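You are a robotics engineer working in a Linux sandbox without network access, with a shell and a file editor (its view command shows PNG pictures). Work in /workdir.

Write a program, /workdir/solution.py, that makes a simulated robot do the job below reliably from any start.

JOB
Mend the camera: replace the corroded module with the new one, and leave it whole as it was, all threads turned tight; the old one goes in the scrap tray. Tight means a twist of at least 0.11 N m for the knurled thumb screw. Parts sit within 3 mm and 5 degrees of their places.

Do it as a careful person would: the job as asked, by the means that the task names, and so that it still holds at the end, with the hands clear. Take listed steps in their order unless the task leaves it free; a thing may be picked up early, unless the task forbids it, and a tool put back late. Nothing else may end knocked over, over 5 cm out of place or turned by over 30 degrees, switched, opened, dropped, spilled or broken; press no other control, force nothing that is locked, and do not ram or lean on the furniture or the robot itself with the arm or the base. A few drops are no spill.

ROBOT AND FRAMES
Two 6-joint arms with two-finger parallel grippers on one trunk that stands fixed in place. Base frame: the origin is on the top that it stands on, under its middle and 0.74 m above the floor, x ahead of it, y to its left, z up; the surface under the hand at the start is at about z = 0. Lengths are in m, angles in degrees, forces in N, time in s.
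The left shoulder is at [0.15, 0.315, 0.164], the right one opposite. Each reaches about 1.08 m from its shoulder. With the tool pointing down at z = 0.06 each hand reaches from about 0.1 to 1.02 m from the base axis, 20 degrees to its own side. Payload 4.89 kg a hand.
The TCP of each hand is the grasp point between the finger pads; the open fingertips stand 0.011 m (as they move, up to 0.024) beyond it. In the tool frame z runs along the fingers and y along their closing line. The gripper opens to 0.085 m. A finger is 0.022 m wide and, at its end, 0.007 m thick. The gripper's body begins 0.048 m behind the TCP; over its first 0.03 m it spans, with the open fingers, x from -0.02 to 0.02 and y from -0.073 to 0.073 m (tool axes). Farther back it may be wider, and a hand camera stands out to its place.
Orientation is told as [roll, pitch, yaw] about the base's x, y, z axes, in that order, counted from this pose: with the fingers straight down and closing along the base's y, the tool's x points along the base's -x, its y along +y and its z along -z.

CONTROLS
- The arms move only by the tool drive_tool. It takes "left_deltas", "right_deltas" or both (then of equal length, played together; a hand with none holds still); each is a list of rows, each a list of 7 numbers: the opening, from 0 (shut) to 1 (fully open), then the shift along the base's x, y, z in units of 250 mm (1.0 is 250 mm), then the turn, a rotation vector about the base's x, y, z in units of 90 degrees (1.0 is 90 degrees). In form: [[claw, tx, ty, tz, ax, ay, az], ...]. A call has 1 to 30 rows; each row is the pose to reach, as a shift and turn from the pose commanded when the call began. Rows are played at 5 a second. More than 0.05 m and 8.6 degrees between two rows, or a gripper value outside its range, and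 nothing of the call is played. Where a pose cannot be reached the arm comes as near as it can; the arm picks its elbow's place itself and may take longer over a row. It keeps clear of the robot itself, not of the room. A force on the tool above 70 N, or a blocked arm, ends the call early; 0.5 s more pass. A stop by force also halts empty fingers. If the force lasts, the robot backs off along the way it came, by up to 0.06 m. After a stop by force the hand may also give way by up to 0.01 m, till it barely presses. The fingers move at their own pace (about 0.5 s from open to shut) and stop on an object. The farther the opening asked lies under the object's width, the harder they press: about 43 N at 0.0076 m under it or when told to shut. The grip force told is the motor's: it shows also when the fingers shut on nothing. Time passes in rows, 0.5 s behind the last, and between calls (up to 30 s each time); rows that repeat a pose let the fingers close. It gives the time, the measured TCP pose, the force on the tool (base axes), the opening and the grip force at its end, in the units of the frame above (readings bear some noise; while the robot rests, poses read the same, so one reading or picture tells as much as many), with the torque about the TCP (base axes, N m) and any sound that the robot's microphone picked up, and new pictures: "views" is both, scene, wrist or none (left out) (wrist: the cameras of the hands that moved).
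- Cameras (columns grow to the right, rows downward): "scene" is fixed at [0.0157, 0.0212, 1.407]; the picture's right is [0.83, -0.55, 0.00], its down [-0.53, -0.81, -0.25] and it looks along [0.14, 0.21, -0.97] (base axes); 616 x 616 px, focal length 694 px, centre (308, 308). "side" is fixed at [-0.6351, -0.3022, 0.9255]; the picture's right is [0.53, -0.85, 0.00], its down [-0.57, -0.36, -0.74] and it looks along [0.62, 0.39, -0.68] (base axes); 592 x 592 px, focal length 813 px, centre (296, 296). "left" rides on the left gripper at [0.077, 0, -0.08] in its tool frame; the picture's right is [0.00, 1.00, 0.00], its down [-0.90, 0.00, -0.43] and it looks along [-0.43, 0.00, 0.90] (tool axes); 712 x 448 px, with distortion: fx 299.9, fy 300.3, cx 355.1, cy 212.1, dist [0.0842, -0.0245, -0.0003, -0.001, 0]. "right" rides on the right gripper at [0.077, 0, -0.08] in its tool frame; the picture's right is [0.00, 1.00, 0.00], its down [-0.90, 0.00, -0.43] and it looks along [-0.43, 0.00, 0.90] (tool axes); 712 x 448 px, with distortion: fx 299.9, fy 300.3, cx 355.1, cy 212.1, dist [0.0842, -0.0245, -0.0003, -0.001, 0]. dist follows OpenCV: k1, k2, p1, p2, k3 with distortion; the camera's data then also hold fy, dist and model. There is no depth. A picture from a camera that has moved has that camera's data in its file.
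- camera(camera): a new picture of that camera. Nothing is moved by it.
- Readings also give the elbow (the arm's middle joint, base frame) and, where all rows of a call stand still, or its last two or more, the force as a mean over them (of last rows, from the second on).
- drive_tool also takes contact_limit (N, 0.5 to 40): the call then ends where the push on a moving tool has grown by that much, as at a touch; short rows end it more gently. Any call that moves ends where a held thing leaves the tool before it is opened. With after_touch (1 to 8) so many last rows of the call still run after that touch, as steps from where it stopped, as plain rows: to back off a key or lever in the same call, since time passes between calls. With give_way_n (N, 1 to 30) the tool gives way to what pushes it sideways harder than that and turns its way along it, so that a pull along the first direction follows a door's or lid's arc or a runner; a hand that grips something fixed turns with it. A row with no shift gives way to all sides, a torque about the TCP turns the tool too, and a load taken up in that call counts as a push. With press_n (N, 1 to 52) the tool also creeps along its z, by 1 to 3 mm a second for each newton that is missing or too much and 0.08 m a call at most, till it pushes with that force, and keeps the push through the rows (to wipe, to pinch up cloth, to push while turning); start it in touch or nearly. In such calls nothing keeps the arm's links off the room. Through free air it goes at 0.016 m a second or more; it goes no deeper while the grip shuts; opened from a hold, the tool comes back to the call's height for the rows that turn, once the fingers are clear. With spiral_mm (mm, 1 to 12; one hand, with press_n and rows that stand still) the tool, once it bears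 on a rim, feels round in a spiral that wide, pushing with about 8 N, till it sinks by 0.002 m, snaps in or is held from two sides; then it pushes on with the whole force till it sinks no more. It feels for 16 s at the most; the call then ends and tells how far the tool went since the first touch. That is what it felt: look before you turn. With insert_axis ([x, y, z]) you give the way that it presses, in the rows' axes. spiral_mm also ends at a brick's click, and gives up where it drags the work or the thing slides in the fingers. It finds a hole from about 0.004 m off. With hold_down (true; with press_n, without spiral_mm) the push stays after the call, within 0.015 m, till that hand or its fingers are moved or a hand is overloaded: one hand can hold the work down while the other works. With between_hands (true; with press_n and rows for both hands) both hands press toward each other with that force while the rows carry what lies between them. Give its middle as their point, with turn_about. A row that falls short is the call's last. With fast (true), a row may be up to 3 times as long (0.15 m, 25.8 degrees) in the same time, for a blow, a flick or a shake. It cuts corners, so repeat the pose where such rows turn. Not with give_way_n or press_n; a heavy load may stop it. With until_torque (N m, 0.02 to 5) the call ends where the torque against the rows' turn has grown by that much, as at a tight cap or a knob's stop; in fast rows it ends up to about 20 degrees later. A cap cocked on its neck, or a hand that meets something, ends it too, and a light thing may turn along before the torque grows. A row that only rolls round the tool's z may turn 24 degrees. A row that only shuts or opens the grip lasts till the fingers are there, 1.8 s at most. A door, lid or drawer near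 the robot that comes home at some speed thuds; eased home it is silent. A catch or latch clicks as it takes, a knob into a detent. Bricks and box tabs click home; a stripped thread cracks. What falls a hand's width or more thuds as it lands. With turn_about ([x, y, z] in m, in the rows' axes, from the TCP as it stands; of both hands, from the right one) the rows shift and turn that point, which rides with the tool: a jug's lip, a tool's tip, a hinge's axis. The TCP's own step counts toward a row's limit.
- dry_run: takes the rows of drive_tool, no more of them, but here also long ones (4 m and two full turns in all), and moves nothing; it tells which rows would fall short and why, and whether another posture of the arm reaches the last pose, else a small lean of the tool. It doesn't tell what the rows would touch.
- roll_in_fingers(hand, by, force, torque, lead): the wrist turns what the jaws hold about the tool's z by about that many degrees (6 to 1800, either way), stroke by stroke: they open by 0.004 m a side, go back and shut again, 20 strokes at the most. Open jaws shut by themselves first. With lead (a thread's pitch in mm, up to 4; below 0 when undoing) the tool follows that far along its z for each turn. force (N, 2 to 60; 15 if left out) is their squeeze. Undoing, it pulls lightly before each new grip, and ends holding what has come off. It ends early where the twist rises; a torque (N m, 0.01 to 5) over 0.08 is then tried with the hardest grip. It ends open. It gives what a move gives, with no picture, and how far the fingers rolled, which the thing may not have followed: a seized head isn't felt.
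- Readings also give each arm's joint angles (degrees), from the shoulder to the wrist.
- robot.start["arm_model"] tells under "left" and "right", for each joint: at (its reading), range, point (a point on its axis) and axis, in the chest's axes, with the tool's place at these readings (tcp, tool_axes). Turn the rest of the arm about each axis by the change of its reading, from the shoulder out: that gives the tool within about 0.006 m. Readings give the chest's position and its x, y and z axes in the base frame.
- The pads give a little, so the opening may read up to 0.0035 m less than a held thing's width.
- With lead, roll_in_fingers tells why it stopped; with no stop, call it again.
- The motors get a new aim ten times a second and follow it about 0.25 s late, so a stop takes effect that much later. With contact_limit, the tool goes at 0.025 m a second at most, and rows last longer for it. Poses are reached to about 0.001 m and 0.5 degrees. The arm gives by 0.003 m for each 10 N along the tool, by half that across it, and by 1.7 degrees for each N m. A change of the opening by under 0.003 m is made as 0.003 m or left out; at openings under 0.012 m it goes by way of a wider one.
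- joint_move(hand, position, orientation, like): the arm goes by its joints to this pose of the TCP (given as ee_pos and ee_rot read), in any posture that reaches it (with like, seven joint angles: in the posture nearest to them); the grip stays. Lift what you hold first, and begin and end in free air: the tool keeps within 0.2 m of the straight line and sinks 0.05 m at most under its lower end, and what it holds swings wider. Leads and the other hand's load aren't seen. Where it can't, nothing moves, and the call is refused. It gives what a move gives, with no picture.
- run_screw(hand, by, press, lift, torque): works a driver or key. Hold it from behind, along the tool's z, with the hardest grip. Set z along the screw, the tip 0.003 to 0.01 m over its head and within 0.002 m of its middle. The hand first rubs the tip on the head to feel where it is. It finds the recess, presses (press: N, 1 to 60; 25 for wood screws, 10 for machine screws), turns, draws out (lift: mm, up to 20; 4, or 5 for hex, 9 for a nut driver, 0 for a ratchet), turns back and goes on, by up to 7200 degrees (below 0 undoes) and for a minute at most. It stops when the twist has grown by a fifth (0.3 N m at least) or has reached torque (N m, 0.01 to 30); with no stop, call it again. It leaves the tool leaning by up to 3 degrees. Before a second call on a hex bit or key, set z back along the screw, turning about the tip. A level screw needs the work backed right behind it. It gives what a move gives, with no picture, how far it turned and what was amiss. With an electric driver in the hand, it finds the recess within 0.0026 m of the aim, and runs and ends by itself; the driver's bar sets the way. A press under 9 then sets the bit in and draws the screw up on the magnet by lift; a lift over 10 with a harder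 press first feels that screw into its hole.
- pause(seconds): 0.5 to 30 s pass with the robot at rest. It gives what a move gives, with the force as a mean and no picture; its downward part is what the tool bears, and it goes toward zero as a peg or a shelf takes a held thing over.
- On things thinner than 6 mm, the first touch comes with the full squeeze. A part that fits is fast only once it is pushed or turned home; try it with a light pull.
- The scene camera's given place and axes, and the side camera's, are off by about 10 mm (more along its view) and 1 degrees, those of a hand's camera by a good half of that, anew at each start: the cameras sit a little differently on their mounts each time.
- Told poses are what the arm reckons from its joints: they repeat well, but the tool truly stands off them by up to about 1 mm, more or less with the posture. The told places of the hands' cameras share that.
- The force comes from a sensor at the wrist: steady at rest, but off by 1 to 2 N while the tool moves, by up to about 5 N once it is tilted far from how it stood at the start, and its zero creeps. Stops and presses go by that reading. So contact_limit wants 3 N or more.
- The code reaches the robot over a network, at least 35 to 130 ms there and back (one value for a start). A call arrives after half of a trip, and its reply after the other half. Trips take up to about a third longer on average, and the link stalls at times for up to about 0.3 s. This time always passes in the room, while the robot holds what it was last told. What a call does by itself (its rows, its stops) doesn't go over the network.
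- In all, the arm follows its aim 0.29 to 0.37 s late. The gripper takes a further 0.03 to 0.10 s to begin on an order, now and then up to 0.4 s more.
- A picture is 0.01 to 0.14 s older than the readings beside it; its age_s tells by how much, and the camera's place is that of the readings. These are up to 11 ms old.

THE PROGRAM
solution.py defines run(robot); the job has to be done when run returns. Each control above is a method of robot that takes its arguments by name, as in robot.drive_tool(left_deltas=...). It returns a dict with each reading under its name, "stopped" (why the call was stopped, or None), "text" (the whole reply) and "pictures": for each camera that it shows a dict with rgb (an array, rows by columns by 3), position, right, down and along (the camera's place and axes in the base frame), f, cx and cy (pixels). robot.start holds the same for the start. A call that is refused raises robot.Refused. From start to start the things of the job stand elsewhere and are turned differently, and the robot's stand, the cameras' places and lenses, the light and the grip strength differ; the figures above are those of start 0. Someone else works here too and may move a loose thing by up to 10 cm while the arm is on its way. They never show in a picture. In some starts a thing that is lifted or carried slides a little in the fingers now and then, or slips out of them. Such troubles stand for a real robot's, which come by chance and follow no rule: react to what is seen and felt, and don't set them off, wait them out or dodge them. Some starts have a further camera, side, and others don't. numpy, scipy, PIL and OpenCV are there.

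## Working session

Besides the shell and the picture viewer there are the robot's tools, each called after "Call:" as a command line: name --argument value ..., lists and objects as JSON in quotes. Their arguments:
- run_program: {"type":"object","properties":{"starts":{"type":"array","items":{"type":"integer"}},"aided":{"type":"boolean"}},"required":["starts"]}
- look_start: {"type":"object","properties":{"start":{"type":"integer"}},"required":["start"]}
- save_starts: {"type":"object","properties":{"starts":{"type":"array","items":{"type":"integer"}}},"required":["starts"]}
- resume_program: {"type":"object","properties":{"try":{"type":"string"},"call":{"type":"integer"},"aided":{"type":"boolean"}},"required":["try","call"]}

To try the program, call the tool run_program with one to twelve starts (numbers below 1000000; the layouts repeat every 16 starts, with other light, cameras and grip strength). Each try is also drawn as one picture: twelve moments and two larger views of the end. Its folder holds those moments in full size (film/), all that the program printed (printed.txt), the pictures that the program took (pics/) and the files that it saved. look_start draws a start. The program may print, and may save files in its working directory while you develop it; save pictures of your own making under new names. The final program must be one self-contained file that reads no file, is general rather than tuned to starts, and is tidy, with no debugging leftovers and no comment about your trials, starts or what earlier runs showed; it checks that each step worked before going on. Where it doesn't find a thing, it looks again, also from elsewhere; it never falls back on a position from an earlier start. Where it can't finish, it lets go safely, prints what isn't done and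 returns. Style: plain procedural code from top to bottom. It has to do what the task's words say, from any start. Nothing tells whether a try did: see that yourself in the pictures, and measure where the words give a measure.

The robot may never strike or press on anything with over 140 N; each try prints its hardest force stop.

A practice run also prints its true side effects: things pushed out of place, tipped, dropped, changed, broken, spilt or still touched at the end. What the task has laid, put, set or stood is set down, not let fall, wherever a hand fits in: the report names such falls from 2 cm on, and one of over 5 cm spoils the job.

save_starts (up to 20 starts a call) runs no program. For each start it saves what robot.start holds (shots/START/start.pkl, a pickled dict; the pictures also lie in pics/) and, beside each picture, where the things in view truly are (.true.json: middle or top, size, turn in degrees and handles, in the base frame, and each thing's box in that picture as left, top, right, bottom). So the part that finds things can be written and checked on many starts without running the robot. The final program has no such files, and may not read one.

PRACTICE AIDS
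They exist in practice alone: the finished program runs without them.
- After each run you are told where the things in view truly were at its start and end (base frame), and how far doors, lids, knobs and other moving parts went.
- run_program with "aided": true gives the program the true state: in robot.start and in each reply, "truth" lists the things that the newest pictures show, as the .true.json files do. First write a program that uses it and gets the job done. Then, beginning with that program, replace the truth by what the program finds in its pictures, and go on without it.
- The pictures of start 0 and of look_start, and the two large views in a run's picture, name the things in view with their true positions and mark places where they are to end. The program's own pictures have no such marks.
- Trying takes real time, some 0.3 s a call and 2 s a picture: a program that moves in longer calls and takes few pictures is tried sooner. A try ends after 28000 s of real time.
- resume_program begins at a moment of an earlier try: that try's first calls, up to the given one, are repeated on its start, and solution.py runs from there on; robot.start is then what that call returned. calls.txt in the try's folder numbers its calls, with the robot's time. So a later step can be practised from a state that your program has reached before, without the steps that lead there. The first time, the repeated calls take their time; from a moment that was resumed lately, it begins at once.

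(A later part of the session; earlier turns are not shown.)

```bash
cd /workdir; sed -n 1,500p dev/p3.py
```

```text
# ---------------------------------------------------------------- moving

STILL, HIGH = (0, 0, 0), 0.41


def play(steps, **options):
    """Drive the working hand by steps (opening, shift, turn). True if it went all the way."""
    hand = S.hand
    rows = [[float(x) for x in (width / OPEN, *np.divide(shift, 0.25), *np.divide(turn, 90))]
            for width, shift, turn in steps]
    S.reply = S.robot.drive_tool(**{hand + '_deltas': rows}, **options)
    whole = not S.reply['stopped'] and 'out of reach' not in S.reply['text']
    S.caution = min(S.caution + 0.004 * ('would meet' in S.reply['text']), 0.008)
    S.width[hand] = steps[-1][0]
    S.aim[hand] = nudged(S.aim[hand], *steps[-1][1:]) if whole and 'press_n' not in options else measured(hand)
    if S.held and opening() < S.held.width - 0.004:
        name, S.last_seen[S.held.name] = S.held.name, held_pose()
        S.held = None
        raise Trouble('the %s slipped out of the fingers' % name)
    return whole


def opening():
    return S.reply[S.hand + '_gripper_width']


def held_pose():
    return measured(S.hand) @ S.held.in_tool


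def force():
    return np.array(S.reply[S.hand + '_force'])


def set_fingers(width):
    play([(width, STILL, STILL)] * 3)


def follow(poses, width=None, **options):
    """Drive through these poses, one to a row."""
    width = S.width[S.hand] if width is None else width
    poses = list(poses) + [poses[-1]]
    while poses:
        steps = []
        while poses and len(steps) < 30 and (not steps or norm(steps[-1][2]) < 110):
            steps.append((width, *difference(S.aim[S.hand], poses.pop(0))))
        if not play(steps, **options):
            return False
    return True


def straight(T, step=0.02, **options):
    start = S.aim[S.hand]
    shift, turn = difference(start, T)
    count = int(max(norm(shift) / step, norm(turn) / 6)) + 1
    return follow([nudged(start, shift * k / count, turn * k / count) for k in range(1, count + 1)], **options)


def shift_by(shift, step=0.02, **options):
    return straight(nudged(S.aim[S.hand], shift), step, **options)


def resync():
    """Take out half of what the hand, hanging free, stands off from its aim."""
    shift, turn = difference(S.aim[S.hand], measured(S.hand))
    S.aim[S.hand] = nudged(S.aim[S.hand], shift / 2, turn / 2)


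def go(T, width=None):
    """Bring the working hand to T by a clear way."""
    hand = S.hand
    width = S.width[hand] if width is None else width
    end = inverse(hand, T)
    if end is None:
        raise Trouble('a pose is out of the reach of the %s arm' % hand)
    resync()
    load = carried(S.held.name, S.held.in_tool) if S.held else ()
    stops = route(hand, joints_now(hand), end, S.held.width if S.held else max(width, opening()), load)
    for start, stop in zip(stops, stops[1:]):
        way, poses = [forward(hand, joints)[0] for joints in between(hand, start, stop)], [S.aim[hand]]
        for this, ahead in zip(way, way[1:] + [None]):
            if ahead is None or not close(poses[-1], ahead, 0.036, 7):
                poses.append(this)
        if not follow(poses[1:], width):
            raise Trouble('the %s arm was held up on its way' % hand)
        resync()


def take_over(hand):
    """Make this the working hand; the other one gets out of its way."""
    if hand != S.hand:
        go(forward(S.hand, S.parked[S.hand])[0])
        S.hand = hand
    if hand not in S.mount:
        survey_board()
    move_board(S.boards[hand])


def perch(hand, heading):
    return pose(S.base[hand] * (1, 1, 0) + apply(pose(yaw=heading), (0.35, 0, HIGH)), heading) @ FINGERS_DOWN


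def plan_parking(hand):
    """A pose high up in which this arm leaves the board to the other one."""
    column = balls_along(S.things['board'][:3, 3], S.things['board'][:3, 3] + 0.6 * UP, 0.05)
    places = [perch(hand, heading) for heading in range(0, 360, 20)]
    options = []
    for cost, T in [(0, measured(hand))] + [(3 - 2 * norm(T[:3, 3] - S.base[other(hand)]), T) for T in places]:
        joints = inverse(hand, T)
        if joints is not None:
            room = [apart(balls, column) for balls in arm_balls(hand, joints, OPEN)[2:]]
            options.append((cost - 20 * (min(min(room), 0.2) + min(room[-1], 0.2)), [(T, OPEN, ())], joints))
    joints = choose(options, hands=[hand])[1]
    return joints_now(hand) if joints is None else joints


# ---------------------------------------------------------------- looking

LYING = [pose((0, 0, 0.015), pitch=90), pose((0, 0, 0.015), pitch=90) @ pose(yaw=90)]
RESTS = {name: LYING + [pose((0, 0, 0.021))] for name in MODULES}
RESTS['shroud'] = [np.eye(4), pose((0, 0, 0.025), pitch=90)]
SURE = 0.55


def photo(camera=None):
    camera = camera or S.hand
    return view_of(S.robot.camera(camera=camera)['pictures'][camera], camera)


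def look_at(point, distance, yaw=None, unlike=()):
    """A picture of this point by the working hand: from about that yaw, or from another side than those pictures.

    None if the hand can't get there.
    """
    sight_line = [balls_along((0.077, 0, -0.08), (0.012, 0, distance - 0.05), 0.008)]
    options = []
    for turn in range(0, 360, 15):
        for pitch, roll in ((0, 0), (20, 0), (-20, 0), (0, 20), (0, -20), (40, 0), (-40, 0)):
            T = backed(pose(point, turn, pitch, roll) @ FINGERS_DOWN, distance)
            cost = (abs(pitch) + abs(roll)) / 40 + (0 if yaw is None else abs(wrapped(turn - yaw)) / 25)
            cost += sum(max(3 - 14 * norm(apply(T, sight_line[0][0, :3]) - view.told[:3, 3]), 0) for view in unlike)
            options.append((cost, [(T, OPEN, sight_line)], T))
    _, T = choose(options, skip=('cover', 'shroud', 'tray'), hands=[S.hand], most=30)
    if T is None:
        return None
    go(T, OPEN)
    return photo()


def move_board(T):
    """Put the board at T, with all that belongs to it."""
    for name in [name for name in SEATS if seated(name)]:
        S.things[name] = T @ inv(S.things['board']) @ S.things[name]
    for name in ('table', 'wall', 'fittings', 'unseen', 'board'):
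        if name in S.things:
            S.things[name] = T


def assembly():
    """The names and the solids of the board and of the parts that sit on it."""
    names = ['board'] + [name for name in SEATS if seated(name)]
    return names, [s for name in names for s in placed(MODELS[name], inv(S.things['board']) @ S.things[name])]


def survey_board():
    """Measure the board and how the working hand's camera sits, from high up and then from nearby."""
    views = []
    for distance, yaws in ((0.34, (0, 120, 240)), (0.15, (270, 180, 90, 0))):
        for k, yaw in enumerate(yaws):
            point = apply(S.things['board'], (SCREWS[k % 2], 0, 0.02))
            views.append(look_at(point, distance, yaw_of(S.things['board']) + yaw))
        views = [view for view in views if view is not None]
        names, solids = assembly()
        backs, guesses = [], []
        for view in views:
            back = backdrop(view, names)
            _, T = climb([back], solids, S.things['board'], UPRIGHT, 0.004 if S.hand in S.mount else 0.016, 6)
            if likeness(back, solids, T) > SURE:
                backs.append(back)
                guesses.append(T)
        T, share = refine(backs, solids, S.things['board'], FLAT, guesses) if len(backs) > 1 else (None, 0)
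        if share < 0.4:
            S.mount.pop(S.hand, None)
            raise Trouble('the camera on its board could not be made out')
        move_board(T)
        if 'unseen' in S.things:
            survey_table(views)
    S.boards[S.hand] = S.things['board']
    for view in views:
        update_map(backdrop(view))


def facing(views, T):
    """T or T turned end for end, whichever suits the fittings beside the board."""
    backs = [backdrop(view, ('fittings',)) for view in views]
    return max((T, T @ pose(yaw=180)), key=lambda T: sum(gain(back, MODELS['fittings'], T) for back in backs))


def survey_table(views):
    """Find the leaflet, the tray and the new module, as far as these pictures show them."""
    move_board(facing(views, S.things['board']))
    backs, solids = [backdrop(view, ('leaflet',)) for view in views], MODELS['leaflet']
    turns = yaw_of(S.things['board']) + np.array([-25, 0, 25])
    found = [climb(backs, solids, T, FLAT, 0.02, 4) for back in backs for _, T in detect(back, solids, [np.eye(4)], turns, 1)]
    if found:
        T = max(found, key=lambda result: result[0])[1]
        if max(likeness(back, solids, T) for back in backs) > 0.4:
            S.things['leaflet'] = T
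            del S.things['unseen']
    for name in ('tray', 'new module'):
        found = [entry for view in views for entry in sightings(name, backdrop(view, (name,)), SURE)]
        if found:
            S.things[name] = max(found, key=lambda entry: entry[0])[1]


def board_guesses():
    """Where the board may be: by the pictures of the start, then by looking round with each hand."""
    solids = MODELS['board'] + placed(MODELS['cover'], pose((0, 0, SEATS['cover'])))
    for attempt in range(9):
        S.things = {'stand': np.eye(4)}
        if attempt == 0:
            views = S.first_views
        else:
            S.hand = list(SIDES)[attempt % 2]
            heading = -SIDES[S.hand] * 40 * (attempt // 2)
            go(perch(S.hand, heading), OPEN)
            views = [photo(), photo('scene')]
        found = [entry for view in views for entry in detect(backdrop(view), solids, [np.eye(4)], range(0, 180, 30))]
        if found and max(entry[0] for entry in found) > SURE:
            yield facing(views, max(found, key=lambda entry: entry[0])[1])


def find_bench():
    for hand in SIDES:
        S.hand = hand
        shift_by(max(HIGH - S.aim[hand][2, 3], 0) * UP, 0.035)
        S.parked[hand] = joints_now(hand)
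    for T in board_guesses():
        S.things.update({name: T for name in ('table', 'wall', 'board', 'fittings', 'unseen')})
        S.things.update({name: seat(name) for name in SEATS if name != 'new module'})
        S.hands = sorted(SIDES, key=lambda hand: norm(S.base[hand] - T[:3, 3]))
        S.hand, S.map_centre, S.map = S.hands[0], T[:3, 3], np.zeros(MAP_SIDE ** 2, int)
        try:
            survey_board()
        except Trouble as trouble:
            print('Looking again:', trouble)
            continue
        near, far = S.hands
        S.parked[near] = joints_now(near)
        S.parked[far] = plan_parking(far)
        S.parked[near] = plan_parking(near)
        if np.abs(S.parked[far] - joints_now(far)).max() > 3:
            S.hand = far
            take_over(near)
        return
    raise Trouble('the camera was not found')


def fitted(name, back, T, step):
    """The likeness and the pose of a thing that is roughly at T."""
    free = FLAT[:2] if name in ROUND and abs(T[2, 2]) > 0.99 else FLAT
    _, T = climb([back], MODELS[name], T, free, step)
    T, _ = refine([back], MODELS[name], T, free)
    return likeness(back, MODELS[name], T), T


def sightings(name, back, least):
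    """Where this picture shows the thing resting on the table, with at least that likeness, as (likeness, pose)."""
    turns = [0] if name == 'ring' else range(0, 360 if name in RESTS else 180, 20)
    room = surroundings(S.hand, (name, 'table', 'unseen'))
    found = [fitted(name, back, T, 0.002) for like, T in
             detect(back, MODELS[name], RESTS.get(name, [np.eye(4)]), turns) if like > least - 0.15]
    return [(like, T) for like, T in found
            if like > least and distances(room, np.array([[*T[:2, 3], 0.006, 0]])).min() > -0.003]


def resting(name, T, place, turns):
    """Poses of the thing as it is at T, but level, standing on this place and turned by these angles."""
    upward = T[2, :3] * (np.abs(T[2, :3]) == np.abs(T[2, :3]).max())
    if name in ROUND:
        upward = T[2, :3] * ((0, 0, 1) if abs(T[2, 2]) > 0.7 else (1, 1, 0))
    tilt = np.cross(T[:3, :3] @ upward / norm(upward), UP)
    level = nudged(T, -T[:3, 3], np.degrees(np.arcsin(norm(tilt))) * tilt / max(norm(tilt), 1e-9))
    level[2, 3] -= corners_of(name, level)[:, 2].min()
    return [pose(place, turn) @ level for turn in turns]


def levelled(name, T):
    return resting(name, T, T[:3, 3] * (1, 1, 0), [0])[0]


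def note(name, T):
    """Note that the thing is at T. Of the ways round that look alike, it is taken to have turned the least."""
    before = S.things.get(name, S.last_seen.get(name, T))
    alike = [T @ pose(yaw=turn) for turn in range(0, 360, 2 if name in ROUND else 180)]
    S.things[name] = min(alike, key=lambda T: norm(difference(before, T)[1]))


def sight(name, view):
    """Note where this picture shows the thing: where it is expected, or else anywhere. True if it does."""
    back = backdrop(view, (name,))
    like, T = fitted(name, back, S.things[name], 0.003)
    if like < SURE + 0.1:
        like, T = max([(like, T)] + sightings(name, back, SURE + 0.1), key=lambda entry: entry[0])
    if like < SURE:
        return False
    note(name, T)
    update_map(backdrop(view))
    return True


def lose(name):
    if name in S.things:
        S.last_seen[name] = S.things.pop(name)


def attitudes(name):
    """Ways in which a thing may have come to lie."""
    if name in ('cover', 'tray'):
        return [pose(yaw=turn) for turn in range(0, 180, 15)]
    return [pose(yaw=turn, pitch=tilt) @ pose(yaw=spin) for tilt in (0, 30, 60, 90, 120)
            for turn in range(0, 360 if tilt else 1, 30) for spin in range(0, 1 if name in ROUND else 180, 45)]


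def borne(name, T):
    """True if a thing at T would neither float nor stick in another one. The base has a well at its middle."""
    corners, room = corners_of(name, T), surroundings(S.hand, ('unseen',))
    gap = (distances(room, np.c_[corners, np.zeros(len(corners))]).min(1) + room.berths).min()
    return -0.006 < gap < 0.014 or norm((T - seat('cover'))[:2, 3]) < 0.035 and 0.02 < T[2, 3] < 0.08


def right_way_round(name, backs, solids, T):
    """Tell the ends of a round part apart: the shroud's by their widths, the ring's by the lamps on its top."""
    ways = [judged(backs, solids, T @ pose(pitch=turn)) for turn in (0, 180)]
    if name == 'shroud':
        return max(ways, key=lambda entry: entry[0])
    lamps, vote = disc(None, 26, 0, 0, edge='rim').edge, 0
    for back in backs:
        to_camera = inv(eye(back.view)) @ T
        toward = inv(to_camera)[2, 3] / norm(to_camera[:3, 3])
        spots = pixels(back.view, apply(to_camera, lamps + 0.005 * np.sign(toward) * UP))
        columns, rows = np.clip(np.round(spots), 0, np.array(back.known.shape[::-1]) - 1).astype(int).T
        green = back.view.suits[COLOURS.index('green'), rows, columns].astype(float)
        vote += toward ** 3 * ((0.8 - green) * back.known[rows, columns]).mean()
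    return ways[int(vote < 0)]


def locate(name, views, point):
    """How surely, and where, these pictures show a thing that lies anyhow near this point."""
    backs = [backdrop(view) for view in views]
    for back in backs:
        back.usual[~back.known], back.known = 0.6, ~back.hidden
    coloured = np.vstack([s.points for s in MODELS[name] if s.colour])
    middle = pose((coloured.min(0) + coloured.max(0)) / 2)
    solids = placed(MODELS[name], inv(middle))
    found = [fit_freely(backs, solids, [nudged(T, place) for T in attitudes(name)])
             for place in gathered(backs, solids, point)]
    if name in SEATS and norm((seat(name)[:3, 3] - point)[:2]) < 0.1:
        found += [judged(backs, solids, seat(name) @ middle), fit_freely(backs, solids, [seat(name) @ middle])]
    if name in ROUND:
        found = [right_way_round(name, backs, solids, T) for _, T in found]
    found = [(sure, T @ inv(middle)) for sure, T in found]
    return max([(sure, T) for sure, T in found if borne(name, T)], key=lambda entry: entry[0], default=(0, None))


def examine(name, point):
    """Look at this place from three sides, and note how the thing lies there. True if it is there."""
    for _ in range(2):
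        point, views = np.array([*point[:2], 0.03]), []
        for _ in range(3):
            views += filter(None, [look_at(point, 0.13, unlike=views)])
        sure, T = locate(name, views, point) if len(views) > 1 else (0, None)
        if sure < SURE - 0.15 or norm((T[:3, 3] - point)[:2]) < 0.05:
            break
        point = T[:3, 3]
    if sure < SURE:
        return False
    rests = [levelled(name, T)]
    if name in SEATS:
        turn = yaw_of(inv(seat(name)) @ T)
        rests.append(seat(name) @ pose(yaw=turn if name in ROUND else 180 * round(turn / 180)))
    note(name, next((rest for rest in rests if close(rest, T, 0.0025, 6 if name in MODULES else 2.5)), T))
    return True


def search(name):
    """Look for a thing: where it was last, where the scene camera suggests, then all over the table."""
    lose(name)
    take_over(S.hands[0])
    last = S.last_seen.get(name, S.things['board'])[:3, 3] * (1, 1, 0)
    if name in S.last_seen and examine(name, last):
        return
    hints = [T[:3, 3] for _, T in sightings(name, backdrop(photo('scene')), SURE)]
    grid = [apply(S.things['board'], (x, y, 0))
            for x in np.arange(-0.48, 0.5, 0.16) for y in np.arange(-0.21, 0.4, 0.16)]
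    for point in hints + sorted(grid, key=lambda point: norm(point - last)):
        view = look_at(point, 0.24)
        found = [] if view is None else sightings(name, backdrop(view), SURE - 0.2)
        if found and examine(name, max(found, key=lambda entry: entry[0])[1][:3, 3]):
            return
    raise Trouble('the %s was not found' % name)


def look_again(name):
    """Make sure of where a thing is, by a look from nearby."""
    before = S.things.get(name)
    view = None if before is None else look_at(before[:3, 3], 0.17)
    if before is None or (view is not None and not (sight(name, view) and close(before, S.things[name], 0.02, 30))):
        search(name)


# ---------------------------------------------------------------- the thumb screws

HEAD, HEAD_HEIGHT, PITCH, THREAD = 0.016, 0.0695, 0.0007, 6.3 * 360
LOOSE, FIRM = HEAD + 0.011, HEAD - 0.009
TIGHT = 0.17


def swing_round(point):
    """A hand that can turn a screw at this point, and the widest run of poses for it, anticlockwise."""
    for least in (11, 5):
        for hand in S.hands:
            room, runs, before = surroundings(hand, ('cover',)), [[]], None
            for yaw in range(0, 720, 12):
                T = pose(point, yaw) @ FINGERS_DOWN
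                if crowding(room, hand, T, LOOSE) == np.inf:
                    runs.append([])
                    continue
                wrist = inverse(hand, T)[5]
                if runs[-1] and abs(wrist - before) > 20:
                    runs.append([])
                runs[-1].append(T)
                before = wrist
            run = max(runs, key=len)
            if len(run) >= least:
                spare = max(len(run) - 25, 0)
                return hand, run[spare // 2:][:25]
    raise Trouble('a thumb screw is out of reach')


def reach_screw(x):
    """Put the open fingers round this screw's head. Gives the poses between which the hand may turn."""
    point = apply(S.things['board'], (x, 0, HEAD_HEIGHT + PITCH * min(S.undone[x], THREAD) / 360))
    take_over(swing_round(point)[0])
    point[:2] = apply(S.things['board'], (x, 0, 0))[:2]
    hand, run = swing_round(point)
    _, entry = choose([(0, [(backed(T, 0.055), LOOSE, ())], k) for k, T in enumerate(run)], hands=[hand])
    if entry is None or hand != S.hand:
        raise Trouble('a thumb screw is out of reach')
    go(backed(run[entry], 0.055), LOOSE)
    if not (straight(backed(run[entry], 0.025)) and straight(run[entry], 0.004, contact_limit=8)):
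        raise Trouble('the fingers do not fit round a thumb screw')
    return SimpleNamespace(x=x, first=run[0], span=12 * (len(run) - 1), at=12 * entry)


def roll(screw, to, width, rise=0, **options):
    """Turn the hand about the screw to this angle within its run. True if it got there."""
    start, by = S.aim[S.hand], to - screw.at
    shift = screw.first[:3, 3] - start[:3, 3]
    shift[2] = HEAD_HEIGHT + PITCH * np.clip(S.undone[screw.x] + by * (width == FIRM), 0, THREAD) / 360 + rise - start[2, 3]
    count = int(abs(by) / 23.5) + 1
    steps = [(width, STILL, STILL)] * 2 + [(width, shift * k / count, UP * by * k / count) for k in range(1, count + 1)]
    whole = play(steps, **options)
    now = to if whole else screw.at + by / 2 + wrapped(yaw_of(S.aim[S.hand]) - yaw_of(start) - by / 2)
    if width == FIRM:
        if abs(opening() - HEAD) > 0.003:
            raise Trouble('the fingers missed a thumb screw')
        S.undone[screw.x] += now - screw.at
    screw.at = now
    return whole


def leave_screw():
    set_fingers(LOOSE)
    shift_by(0.055 * UP)


def feel_screw(screw):
    """Pinch the head from two sides, which tells more exactly than pictures where the board is."""
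    for at in (screw.at, 0 if screw.at > screw.span / 2 else screw.span):
        at = screw.at + np.clip(at - screw.at, -90, 90)
        if not (roll(screw, at, LOOSE) and roll(screw, at, FIRM)):
            raise Trouble('the hand is held up at a thumb screw')
        tool = measured(S.hand)
        screw.first = nudged(screw.first, tool[:3, 1] * (tool[:3, 1] @ (tool - screw.first)[:3, 3]) * (1, 1, 0))
    S.felt[S.hand, screw.x] = screw.first[:3, 3] * (1, 1, 0)
    first, second = (S.felt.get((S.hand, x)) for x in SCREWS)
    board = S.things['board']
    if first is not None and second is not None:
        board = pose(yaw=np.degrees(np.arctan2(*(second - first)[1::-1])))
    S.boards[S.hand] = nudged(board, S.felt[S.hand, screw.x] - apply(board, (screw.x, 0, 0)))
    move_board(S.boards[S.hand])


def undo_screw(x):
    """Turn a thumb screw off its thread, and leave it hanging in the cover."""
    screw = reach_screw(x)
    if not S.undone[x]:
```

```bash
cd /workdir; sed -n 500,990p dev/p3.py
```

```text
    if not S.undone[x]:
        feel_screw(screw)
    for extra in range(0, 1801, 360):
        while S.undone[x] < THREAD + extra:
            if not (roll(screw, 0, LOOSE) and roll(screw, screw.span, FIRM)):
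                raise Trouble('a thumb screw does not turn')
        low = S.aim[S.hand]
        free = shift_by(0.004 * UP, 0.001, contact_limit=6) and abs(opening() - HEAD) < 0.003
        straight(low)
        if free:
            S.undone[x] = THREAD
            return leave_screw()
    raise Trouble('a thumb screw does not come off')


def twist():
    return S.reply[S.hand + '_torque'][2]


def tighten_screw(x):
    screw = reach_screw(x)
    while True:
        if not roll(screw, screw.span, LOOSE):
            raise Trouble('the hand is held up at a thumb screw')
        if not roll(screw, 0, FIRM, -0.0005, until_torque=0.07) and S.undone[x] < THREAD / 3:
            break
        if S.undone[x] < -900:
            S.undone[x] = THREAD
            raise Trouble('a thumb screw does not take its thread')
    for _ in range(4):
        roll(screw, min(screw.span, max(screw.at, 130)), LOOSE)
        idle = []
        for _ in range(3):
            set_fingers(LOOSE)
            idle.append(twist())
        readings = [0, 0]
        while screw.at > 5 and min(readings[-2:]) < TIGHT:
            roll(screw, screw.at - (5 if readings[-1] < TIGHT - 0.04 else 2), FIRM)
            readings.append(twist() - np.mean(idle))
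        if min(readings[-2:]) >= TIGHT:
            print('Thumb screw tightened to %.2f N m.' % readings[-1])
            S.undone[x] = 0
            return leave_screw()
    raise Trouble('a thumb screw does not get tight')


# ---------------------------------------------------------------- the parts

ROUND_GRIPS = {'cover': (0.058, 0.011), 'shroud': (0.050, 0.011), 'ring': (0.038, 0.002)}
CARRY, HOVER, GIVE = 0.082, 0.06, 0.0003
PECKS = [apply(pose(yaw=turn), (0.0012 * k, 0, 0)) for k in (1, 2) for turn in range(0, 360, 60 // k)]


def grips(name):
    """Ways to hold a part: its lean from the part's axis, the tool in the part's frame, the width, a cost."""
    found = []

    def add(yaw, across, along, lean, width, cost, twist=0):
        frame = pose(yaw=yaw) @ pose((across, 0, along), pitch=lean) @ pose(yaw=twist)
        for side in (0, 180):
            tool = backed(frame @ pose(yaw=side) @ FINGERS_DOWN, fingertips(width))
            found.append(SimpleNamespace(lean=lean, tool=tool, width=width, cost=cost))

    if name in ROUND_GRIPS:
        width, height = ROUND_GRIPS[name]
        for yaw in range(0, 360, 15):
            crosswise = 1.5 * abs(np.sin(np.radians(yaw))) * (name == 'cover')  # the camera would see little of it
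            add(yaw, 0, height + 0.003 * (yaw >= 180), 0, width, 2 * (yaw >= 180) + crosswise)
            for lean in (20,) if name == 'cover' else (20, 45, 135):
                sine = np.sin(np.radians(lean))
                along = height + 0.011 * sine if lean < 90 else {'shroud': 0.004, 'ring': 0}[name]
                add(yaw, -0.007 * sine, along, lean, width, 3)
        return found
    for yaw in range(0, 360, 90):
        for lean in (0, 7, 14, 35, 40, 45, 50, 55, 65, 75, 90, 105, 120, 135):
            across = np.interp(lean, (0, 15, 30, 45, 60, 90, 135), (0, -4, -4, -5, -7, -9, -5)) / 1000
            along = np.interp(lean, (0, 30, 45, 60, 90, 135), (-8, -4.5, -2.5, -1, -5, -6)) / 1000
            add(yaw, across, along, lean, 0.030, min(lean / 7, 1.5) if lean < 15 else 0.7 + abs(lean - 45) / 100)
        add(yaw, 0, -0.004, 0, 0.030, 3)
    for yaw in range(0, 360, 15):
        for lean in (30, 45, 60, 75, 90):
            sine = np.sin(np.radians(lean))
            add(yaw, -0.004 * sine, 0.0045 + 0.011 * sine, lean, 0.013, 1.4)
        add(yaw, -0.005, 0, 90, 0.042, 2.2, twist=90)
    return found


GRIPS = {name: grips(name) for name in SEATS}


def open_for(width):
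    return width + (0.016 if width > 0.045 else 0.011)


def raised(name, T):
    """The part at T, lifted to where it is carried."""
    return nudged(T, max(CARRY - corners_of(name, T)[:, 2].min(), 0.01) * UP)


def steady(name, T):
    """True if a part at T sits in its seat or rests flat on the table."""
    return close(T, seat(name), 0.003, 181) and T[2, 2] > 0.999 or close(T, levelled(name, T), 0.001, 1)


def way_options(name, start, goals, to_seat):
    """Options for taking a part from start, from above, to one of the goals (cost, pose)."""
    options, lifted = [], raised(name, start)
    goals = [(cost, goal, raised(name, goal)) for cost, goal in goals]
    for grip in GRIPS[name]:
        tool, cant = start @ grip.tool, abs((start @ grip.tool)[2, 1])
        if tool[2, 2] > -0.4 or cant > (0.6 if grip.width == 0.030 else 0.95) or to_seat and grip.lean > 15:
            continue
        cant += 3 * sum(close(tool, failed, 0.012, 20) for failed in S.bad_grips)
        wide, load = open_for(grip.width), carried(name, inv(grip.tool))
        taking = [(tool, wide, ()), (backed(tool, HOVER), wide, ()), (lifted @ grip.tool, grip.width, load)]
        for cost, goal, above in goals:
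            leaving = [(goal @ grip.tool, grip.width + 0.008, ()), (above @ grip.tool, grip.width, load),
                       (backed(goal @ grip.tool, HOVER), grip.width + 0.008, ())]
            if to_seat and name in MODULES:
                leaving.append((nudged(goal, -0.016 * UP) @ grip.tool, None, ()))
            if leaving[0][0][2, 2] < -0.4:
                options.append((cost + grip.cost + cant, taking + leaving, (grip, goal)))
    return options


def seat_goals(name):
    turns = [0] if name == 'cover' else range(0, 360, 30 if name in ROUND else 180)
    return [(0.5 * (turn > 0) * (name in ROUND), seat(name) @ pose(yaw=turn)) for turn in turns]


def tray_goals(start):
    """The old module set on the tray's floor the way it stands or lies now."""
    middle = S.things['tray'][:3, 3] + 0.004 * UP
    return [(0, T) for T in resting('old module', start, middle, range(0, 360, 30))]


def free_places(name, T, turns):
    """Goals (cost, pose) on bare table for a part that is now at T."""
    bare = cv2.distanceTransform((S.map > 0).reshape(MAP_SIDE, -1).astype(np.uint8), cv2.DIST_L2, 5) * MAP_CELL
    cells = np.arange(MAP_SIDE ** 2).reshape(MAP_SIDE, -1)[::4, ::4].ravel()
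    points = map_points()[cells[bare.ravel()[cells] > 0.03]]
    room = surroundings(S.hand, (name, 'table', 'unseen'))
    shunned = [(apply(S.things['board'], (x, 0, 0)), 0.11) for x in (-0.12, 0.12)]
    shunned += [(S.things[key][:3, 3], reach) for key, reach in (('new module', 0.2), ('tray', 0.15))
                if key in S.things and key != name and not seated(key)]
    shunned += [(S.base[hand] * (1, 1, 0), 0.26) for hand in SIDES] + [(place, 0.1) for place in S.bad_places]
    costs = 8 * norm(points - T[:3, 3], axis=1)
    for centre, reach in shunned:
        costs += 40 * np.maximum(reach - norm(points - centre, axis=1), 0)
    goals = []
    for shape in resting(name, T, STILL, turns):
        outline = corners_of(name, shape)[::5 if name in ROUND_GRIPS else 3] * (1, 1, 0)
        all_points = (points[:, None] + outline).reshape(-1, 3)
        index = np.clip(np.round((all_points - S.map_centre)[:, :2] / MAP_CELL).astype(int) + MAP_SIDE // 2, 0, MAP_SIDE - 1)
        spare = bare[index[:, 0], index[:, 1]].reshape(len(points), -1).min(1)
        total = costs + (60 * np.maximum(0.06 - spare, 0) if name in MODULES else 40 * np.maximum(0.03 - spare, 0))
        taken = []
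        for k in np.argsort(total):
            balls = np.c_[points[k] + outline + 0.01 * UP, np.zeros(len(outline))]
            if spare[k] > 0.012 and all(norm(points[k] - place) > 0.05 for place in taken) \
                    and distances(room, np.vstack([balls, [*points[k], 0]])).min() > 0.018:
                taken.append(points[k])
                goals.append((total[k], nudged(shape, points[k])))
                if len(taken) == 6:
                    break
    return sorted(goals, key=lambda goal: goal[0])


def plan(name, where):
    """The hand, the grip and the goal for bringing a part to the 'seat', the 'tray' or the 'table', or a 'stage'.

    A part goes into its seat with the fingers pointing down, and onto the table upright. Where it can't from the
    way it lies, the goal is a stage from which it can, or failing that, one from which it can be stood up.
    """
    start = S.things[name]
    upright = pose(start[:3, 3], yaw_of(start))
    lying = start if start[2, 2] > -0.7 else start @ pose(pitch=90)
    for hands in [[hand] for hand in S.hands] if where == 'seat' else [S.hands]:
        if where == 'seat':
            goals, rests = seat_goals(name), [upright, lying, None]
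        elif where == 'table':
            turns = (0, 45, -45, 90, -90) if start[2, 2] > 0.9 else range(0, 360, 30)
            goals, rests = free_places(name, upright, turns), [lying, None]
        else:
            goals, rests = tray_goals(start), [upright, None]
        target = where
        for rest in rests:
            to_seat = target == 'seat'
            if steady(name, start) or not to_seat:
                options = way_options(name, start, goals, to_seat)
                hand, found = choose(options, (name,), S.hands if rest is None else hands)
                if found:
                    return (hand, *found, target)
            if rest is not None:
                stages = (stage for stage in free_places(name, rest, range(0, 360, 30))
                          if choose(way_options(name, stage[1], goals, to_seat), (name,), hands, 1)[1])
                goals, target = list(islice(stages, 24)), 'stage'
    raise Trouble('there is no room to move the %s' % name)


def pick(name, grip):
    """Take a part from the pose above it, and lift it."""
    start, from_seat = S.things[name], seated(name)
    tool, plugged = start @ grip.tool, name in MODULES and from_seat
    lose(name)
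    S.bad_grips.append(tool)
    straight(backed(tool, 0.022))
    if not straight(tool, 0.003, contact_limit=6) and not close(measured(S.hand), tool, 0.003, 3):
        raise Trouble('the fingers came down on something at the %s' % name)
    set_fingers(max(grip.width - 0.009, 0))
    if abs(opening() - grip.width) > 0.003:
        raise Trouble('the fingers missed the %s' % name)
    S.bad_grips.pop()
    in_tool = inv(measured(S.hand)) @ start
    in_tool[1, 3] = inv(grip.tool)[1, 3]
    if name in MODULES:
        in_tool[:3, :3] = grip.tool[:3, :3].T
    S.held = SimpleNamespace(name=name, width=opening(), in_tool=in_tool, from_seat=from_seat)
    if not shift_by((0.026 if plugged else 0.014) * UP, 0.002, **({} if plugged else {'contact_limit': 15})) \
            or force()[2] < -12:
        straight(tool, 0.004)
        S.held, S.things[name] = None, start
        if name == 'cover' and from_seat:
            S.undone = {x: THREAD - 360 for x in SCREWS}
        raise Trouble('the %s is stuck' % name)
    if not straight(raised(name, start) @ grip.tool):
        raise Trouble('the hand was held up while lifting the %s' % name)


def check_hold(view, finely):
    """See how the held part sits in the fingers. Go by that if it has slid, or if it is wanted finely.

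    A part that comes from its seat is known to sit true, and so shows how far the camera errs.
    """
    held = S.held
    if held.name in MODULES:
        return
    back = backdrop(view, (held.name,))
    back.known = ~back.hidden
    back.view = SimpleNamespace(**{**vars(view), 'told': inv(measured(S.hand)) @ view.told})
    free = (0, 1, 2, 4, 5) if held.name == 'cover' else (0, 1, 2, 4)
    fits = [refine([back], MODELS[held.name], held.in_tool, free)]
    fits += [refine([back], MODELS[held.name], nudged(held.in_tool, (0, 0, out), (0, pitch, 0)), free, None, (12, 6, 3, 2))
             for out, pitch in ((0, 0), (0, 10), (0, -10), (-0.006, 0), (0.006, 0), (0.012, 0), (0.018, 0))]
    T, share = max(fits, key=lambda fit: fit[1] - 0.05 * (not close(fit[0], held.in_tool, 0.003, 4)))
    if share < 0.7:
        return
    if held.from_seat and close(T, held.in_tool, 0.003, 2.5):
        S.camera_errs[S.hand, held.name] = difference(T, held.in_tool)
    T = nudged(T, *S.camera_errs.get((S.hand, held.name), (STILL, STILL)))
    T[1, 3] = held.in_tool[1, 3]
    if finely or not close(T, held.in_tool, 0.003, 4):
        held.in_tool = T


def carry_to(goals):
    """Carry the held part to above the best of these goals (cost, pose). Gives that goal."""
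    held = S.held
    grip, load = inv(held.in_tool), carried(held.name, held.in_tool)
    _, goal = choose([(cost, [(goal @ grip, held.width + 0.008, ()), (raised(held.name, goal) @ grip, held.width, load)],
                       goal) for cost, goal in goals], hands=[S.hand])
    if goal is None:
        raise Trouble('there is no room to put down the %s as it is held' % held.name)
    go(raised(held.name, goal) @ grip)
    return goal


def height_over(goal):
    return held_pose()[2, 3] - goal[2, 3]


def let_go():
    held, S.last_seen[S.held.name] = S.held, held_pose()
    S.held = None
    set_fingers(held.width + 0.008)


def draw_back():
    straight(backed(S.aim[S.hand], HOVER))


def lower(goal, free_above):
    """Lower the held part toward the goal till it bears on something. Gives its height over the goal."""
    if height_over(goal) < free_above or shift_by((free_above - height_over(goal)) * UP, 0.005, contact_limit=6):
        shift_by(-(height_over(goal) + 0.008) * UP, 0.002, contact_limit=4)
    return height_over(goal)


def set_down(goal):
    """Lower the held part onto the table or into the tray, and let go."""
    name = S.held.name
    if lower(goal, 0.018) > 0.018:
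        S.bad_places.append(goal[:3, 3])
        raise Trouble('something is in the way under the %s' % name)
    let_go()
    draw_back()
    S.things[name] = nudged(goal, (S.last_seen[name] - goal)[:3, 3] * (1, 1, 0))


def ease_in(goal, free_above, idle):
    """Lower the held part as far as it goes with a light push, giving way where it is pushed aside."""
    height = lower(goal, free_above)
    for _ in range(4):
        if height < 0.002:
            break
        aside = (force() - idle) * (1, 1, 0)
        shift_by(aside * min(GIVE, 0.001 / max(norm(aside), 0.1)) * (norm(aside) > 1.5))
        shift_by(-(height + 0.003) * UP, 0.002, contact_limit=8)
        before, height = height, height_over(goal)
        if before - height < 0.0007:
            break
    return height


def plug_in(goal, idle):
    """Push the held module home and try it with a light pull. True if it is fast."""
    for push in (28, 40):
        if shift_by(-0.025 * UP, 0.0015, contact_limit=push) or height_over(goal) > 0.002:
            shift_by(-(push + 12 + idle - force()[2]) * GIVE * UP, 0.0015)
        for _ in range(6):
            pull = idle - force()[2]
            if height_over(goal) > 0.0025 and pull > -3:
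                break
            if pull > 2.5:
                return True
            shift_by((min(pull + 15, 4) - pull) * GIVE * UP)
    return False


def press_cover():
    """Press the cover home with the open fingertips. True if they find it flat on the base."""
    shift_by(-0.016 * UP, 0.002, contact_limit=8)
    return apply(measured(S.hand), (0, 0, fingertips(opening())))[2] < SEATS['cover'] + 0.008 + 0.002


def put_in_seat(goal):
    """Lower the held part into its seat, trying round about if it catches, and let go."""
    name, aim, idle = S.held.name, S.aim[S.hand], force()
    mouth = 0.002 if name in ROUND else 0.0055
    height = ease_in(goal, 0.022 if name == 'ring' else 0.015, idle)
    for peck in PECKS:
        if height < mouth:
            break
        shift_by(0.003 * UP)
        straight(nudged(aim, peck + (S.aim[S.hand] - aim)[2, 3] * UP))
        height = ease_in(goal, 0.1, idle)
    if height > mouth or (name in MODULES and not plug_in(goal, idle[2])):
        if name in MODULES:  # its plug, which is hard to see, may stand crosswise
            S.held.in_tool = S.held.in_tool @ pose(yaw=90)
        raise Trouble('the %s does not go into its seat' % name)
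    let_go()
    if name == 'cover' and not press_cover():
        raise Trouble('the cover does not lie flat on the base')
    draw_back()
    S.things[name] = goal


def in_tray():
    """True if the old module lies in the tray."""
    corners = corners_of('old module', inv(S.things['tray']) @ S.things['old module'])
    return (np.abs(corners[:, :2]) < (0.066, 0.051)).all() and corners[:, 2].min() < 0.01


def shift_part(name, grip, goal, target):
    """Take the part from the pose above it, bring it to the goal, and see that it is there."""
    pick(name, grip)
    if target == 'seat' and name == 'cover':
        check_hold(photo(), True)
    carry_to([(0, goal)])
    view, before = photo(), held_pose()
    check_hold(view, target == 'seat' and name in ROUND)
    if target == 'tray':
        if not sight('tray', view):
            lose('tray')
            raise Trouble('the tray is not where it was')
        if norm((S.things['tray'] - goal)[:2, 3]) > 0.01:
            goal = carry_to(tray_goals(goal))
    if not close(before, held_pose(), 0.0002, 0.2):
        carry_to([(0, goal)])
    (put_in_seat if target == 'seat' else set_down)(goal)
    back = backdrop(photo(), (name,))
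    back.known = ~back.hidden
    like, T = fitted(name, back, S.things[name], 0.002)
    if like < SURE - 0.1 or not close(T, S.things[name], 0.004 if target == 'seat' else 0.01, 15):
        lose(name)
        if not examine(name, T[:3, 3]):
            S.things[name] = S.last_seen[name]


def bring(name, where):
    """Bring a part to its 'seat', into the 'tray' or onto the 'table'."""
    for _ in range(8):
        if where == 'tray':
            look_again('tray')
        if not seated(name):
            look_again(name)
        if where == 'tray' and in_tray():
            return
        if name == 'cover' and seated(name):
            for x in [x for x in SCREWS if S.undone[x] < THREAD]:
                undo_screw(x)
        hand, grip, goal, target = plan(name, where)
        known = hand in S.mount
        take_over(hand)
        if not known:
            continue
        start = S.things[name]
        go(backed(start @ grip.tool, HOVER), open_for(grip.width))
        if steady(name, start) and not seated(name):
            if not sight(name, photo()):
                lose(name)
            if name not in S.things or not close(start, S.things[name], 0.008, 10):
                continue
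        shift_part(name, grip, goal, target)
        if target == where and (seated(name) if where == 'seat' else where == 'table' or in_tray()):
            return
    raise Trouble('the %s could not be brought to the %s' % (name, where))


def recover():
    """After a mishap: lay down what the hand holds, and lift the hand clear."""
    for _ in range(3):
        try:
            if S.held:
                name, T = S.held.name, held_pose()
                shift_by((raised(name, T) - T)[2, 3] * UP)
                check_hold(photo(), False)
                goals = [goal for rest in (T, S.last_seen[name])
                         for goal in free_places(name, nudged(rest, (T - rest)[:3, 3]), range(0, 360, 30))]
                set_down(carry_to(goals))
        except Trouble as trouble:
            print('Mishap:', trouble)
    if S.held:
        name, S.last_seen[S.held.name], S.held = S.held.name, held_pose(), None
        shift_by(-(corners_of(name, S.last_seen[name])[:, 2].min() + 0.01) * UP, 0.004, contact_limit=4)
    set_fingers(min(max(opening() + 0.008, S.width[S.hand]), OPEN))
    shift_by(max(0.15 - S.aim[S.hand][2, 3], 0) * UP)


# ---------------------------------------------------------------- the job

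def begin(robot):
    S.robot, S.reply, S.random = robot, robot.start, np.random.default_rng(0)
    chest = np.array(S.reply['chest axes']).T
    S.base = {hand: S.reply['chest position'] + chest @ S.reply['arm_model'][hand]['point'][0] for hand in SIDES}
    S.aim = {hand: measured(hand) for hand in SIDES}
    S.width = {hand: OPEN for hand in SIDES}
    S.things, S.last_seen, S.camera_errs, S.mount, S.parked = {'stand': np.eye(4)}, {}, {}, {}, {}
    S.hand, S.held, S.bad_places, S.caution, S.boards, S.felt = 'left', None, [], 0, {}, {}
    S.undone, S.bad_grips = {x: 0 for x in SCREWS}, []
    S.first_views = [view_of(picture, camera) for camera, picture in S.reply['pictures'].items()]


def attempt(action, *arguments):
    """Do a step, with a few more tries after a mishap."""
    S.caution = 0
    for tries_left in range(5, -1, -1):
        try:
            return action(*arguments)
        except Trouble as trouble:
            print('Mishap:', trouble)
            recover()
            if not tries_left:
                raise


def job():
    steps = [('find the camera', find_bench)]
    steps += [('find the %s' % name, look_again, name) for name in ('new module', 'tray')]
    steps += [('undo a thumb screw', undo_screw, x) for x in SCREWS]
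    steps += [('take off the %s' % name, bring, name, 'table') for name in ('cover', 'shroud', 'ring')]
    steps += [('scrap the old module', bring, 'old module', 'tray')]
    steps += [('fit the %s' % name, bring, name, 'seat') for name in ('new module', 'ring', 'shroud', 'cover')]
    steps += [('tighten a thumb screw', tighten_screw, x) for x in SCREWS[::-1]]
    return steps


def run(robot):
    begin(robot)
    steps = job()
    while steps:
        try:
            attempt(*steps[0][1:])
        except (Trouble, robot.Refused) as trouble:
            print('Stopped: %s. Not done: %s.' % (trouble, '; '.join(step[0] for step in steps)))
            return
        print('Done:', steps.pop(0)[0])
    print('The camera is mended.')
```

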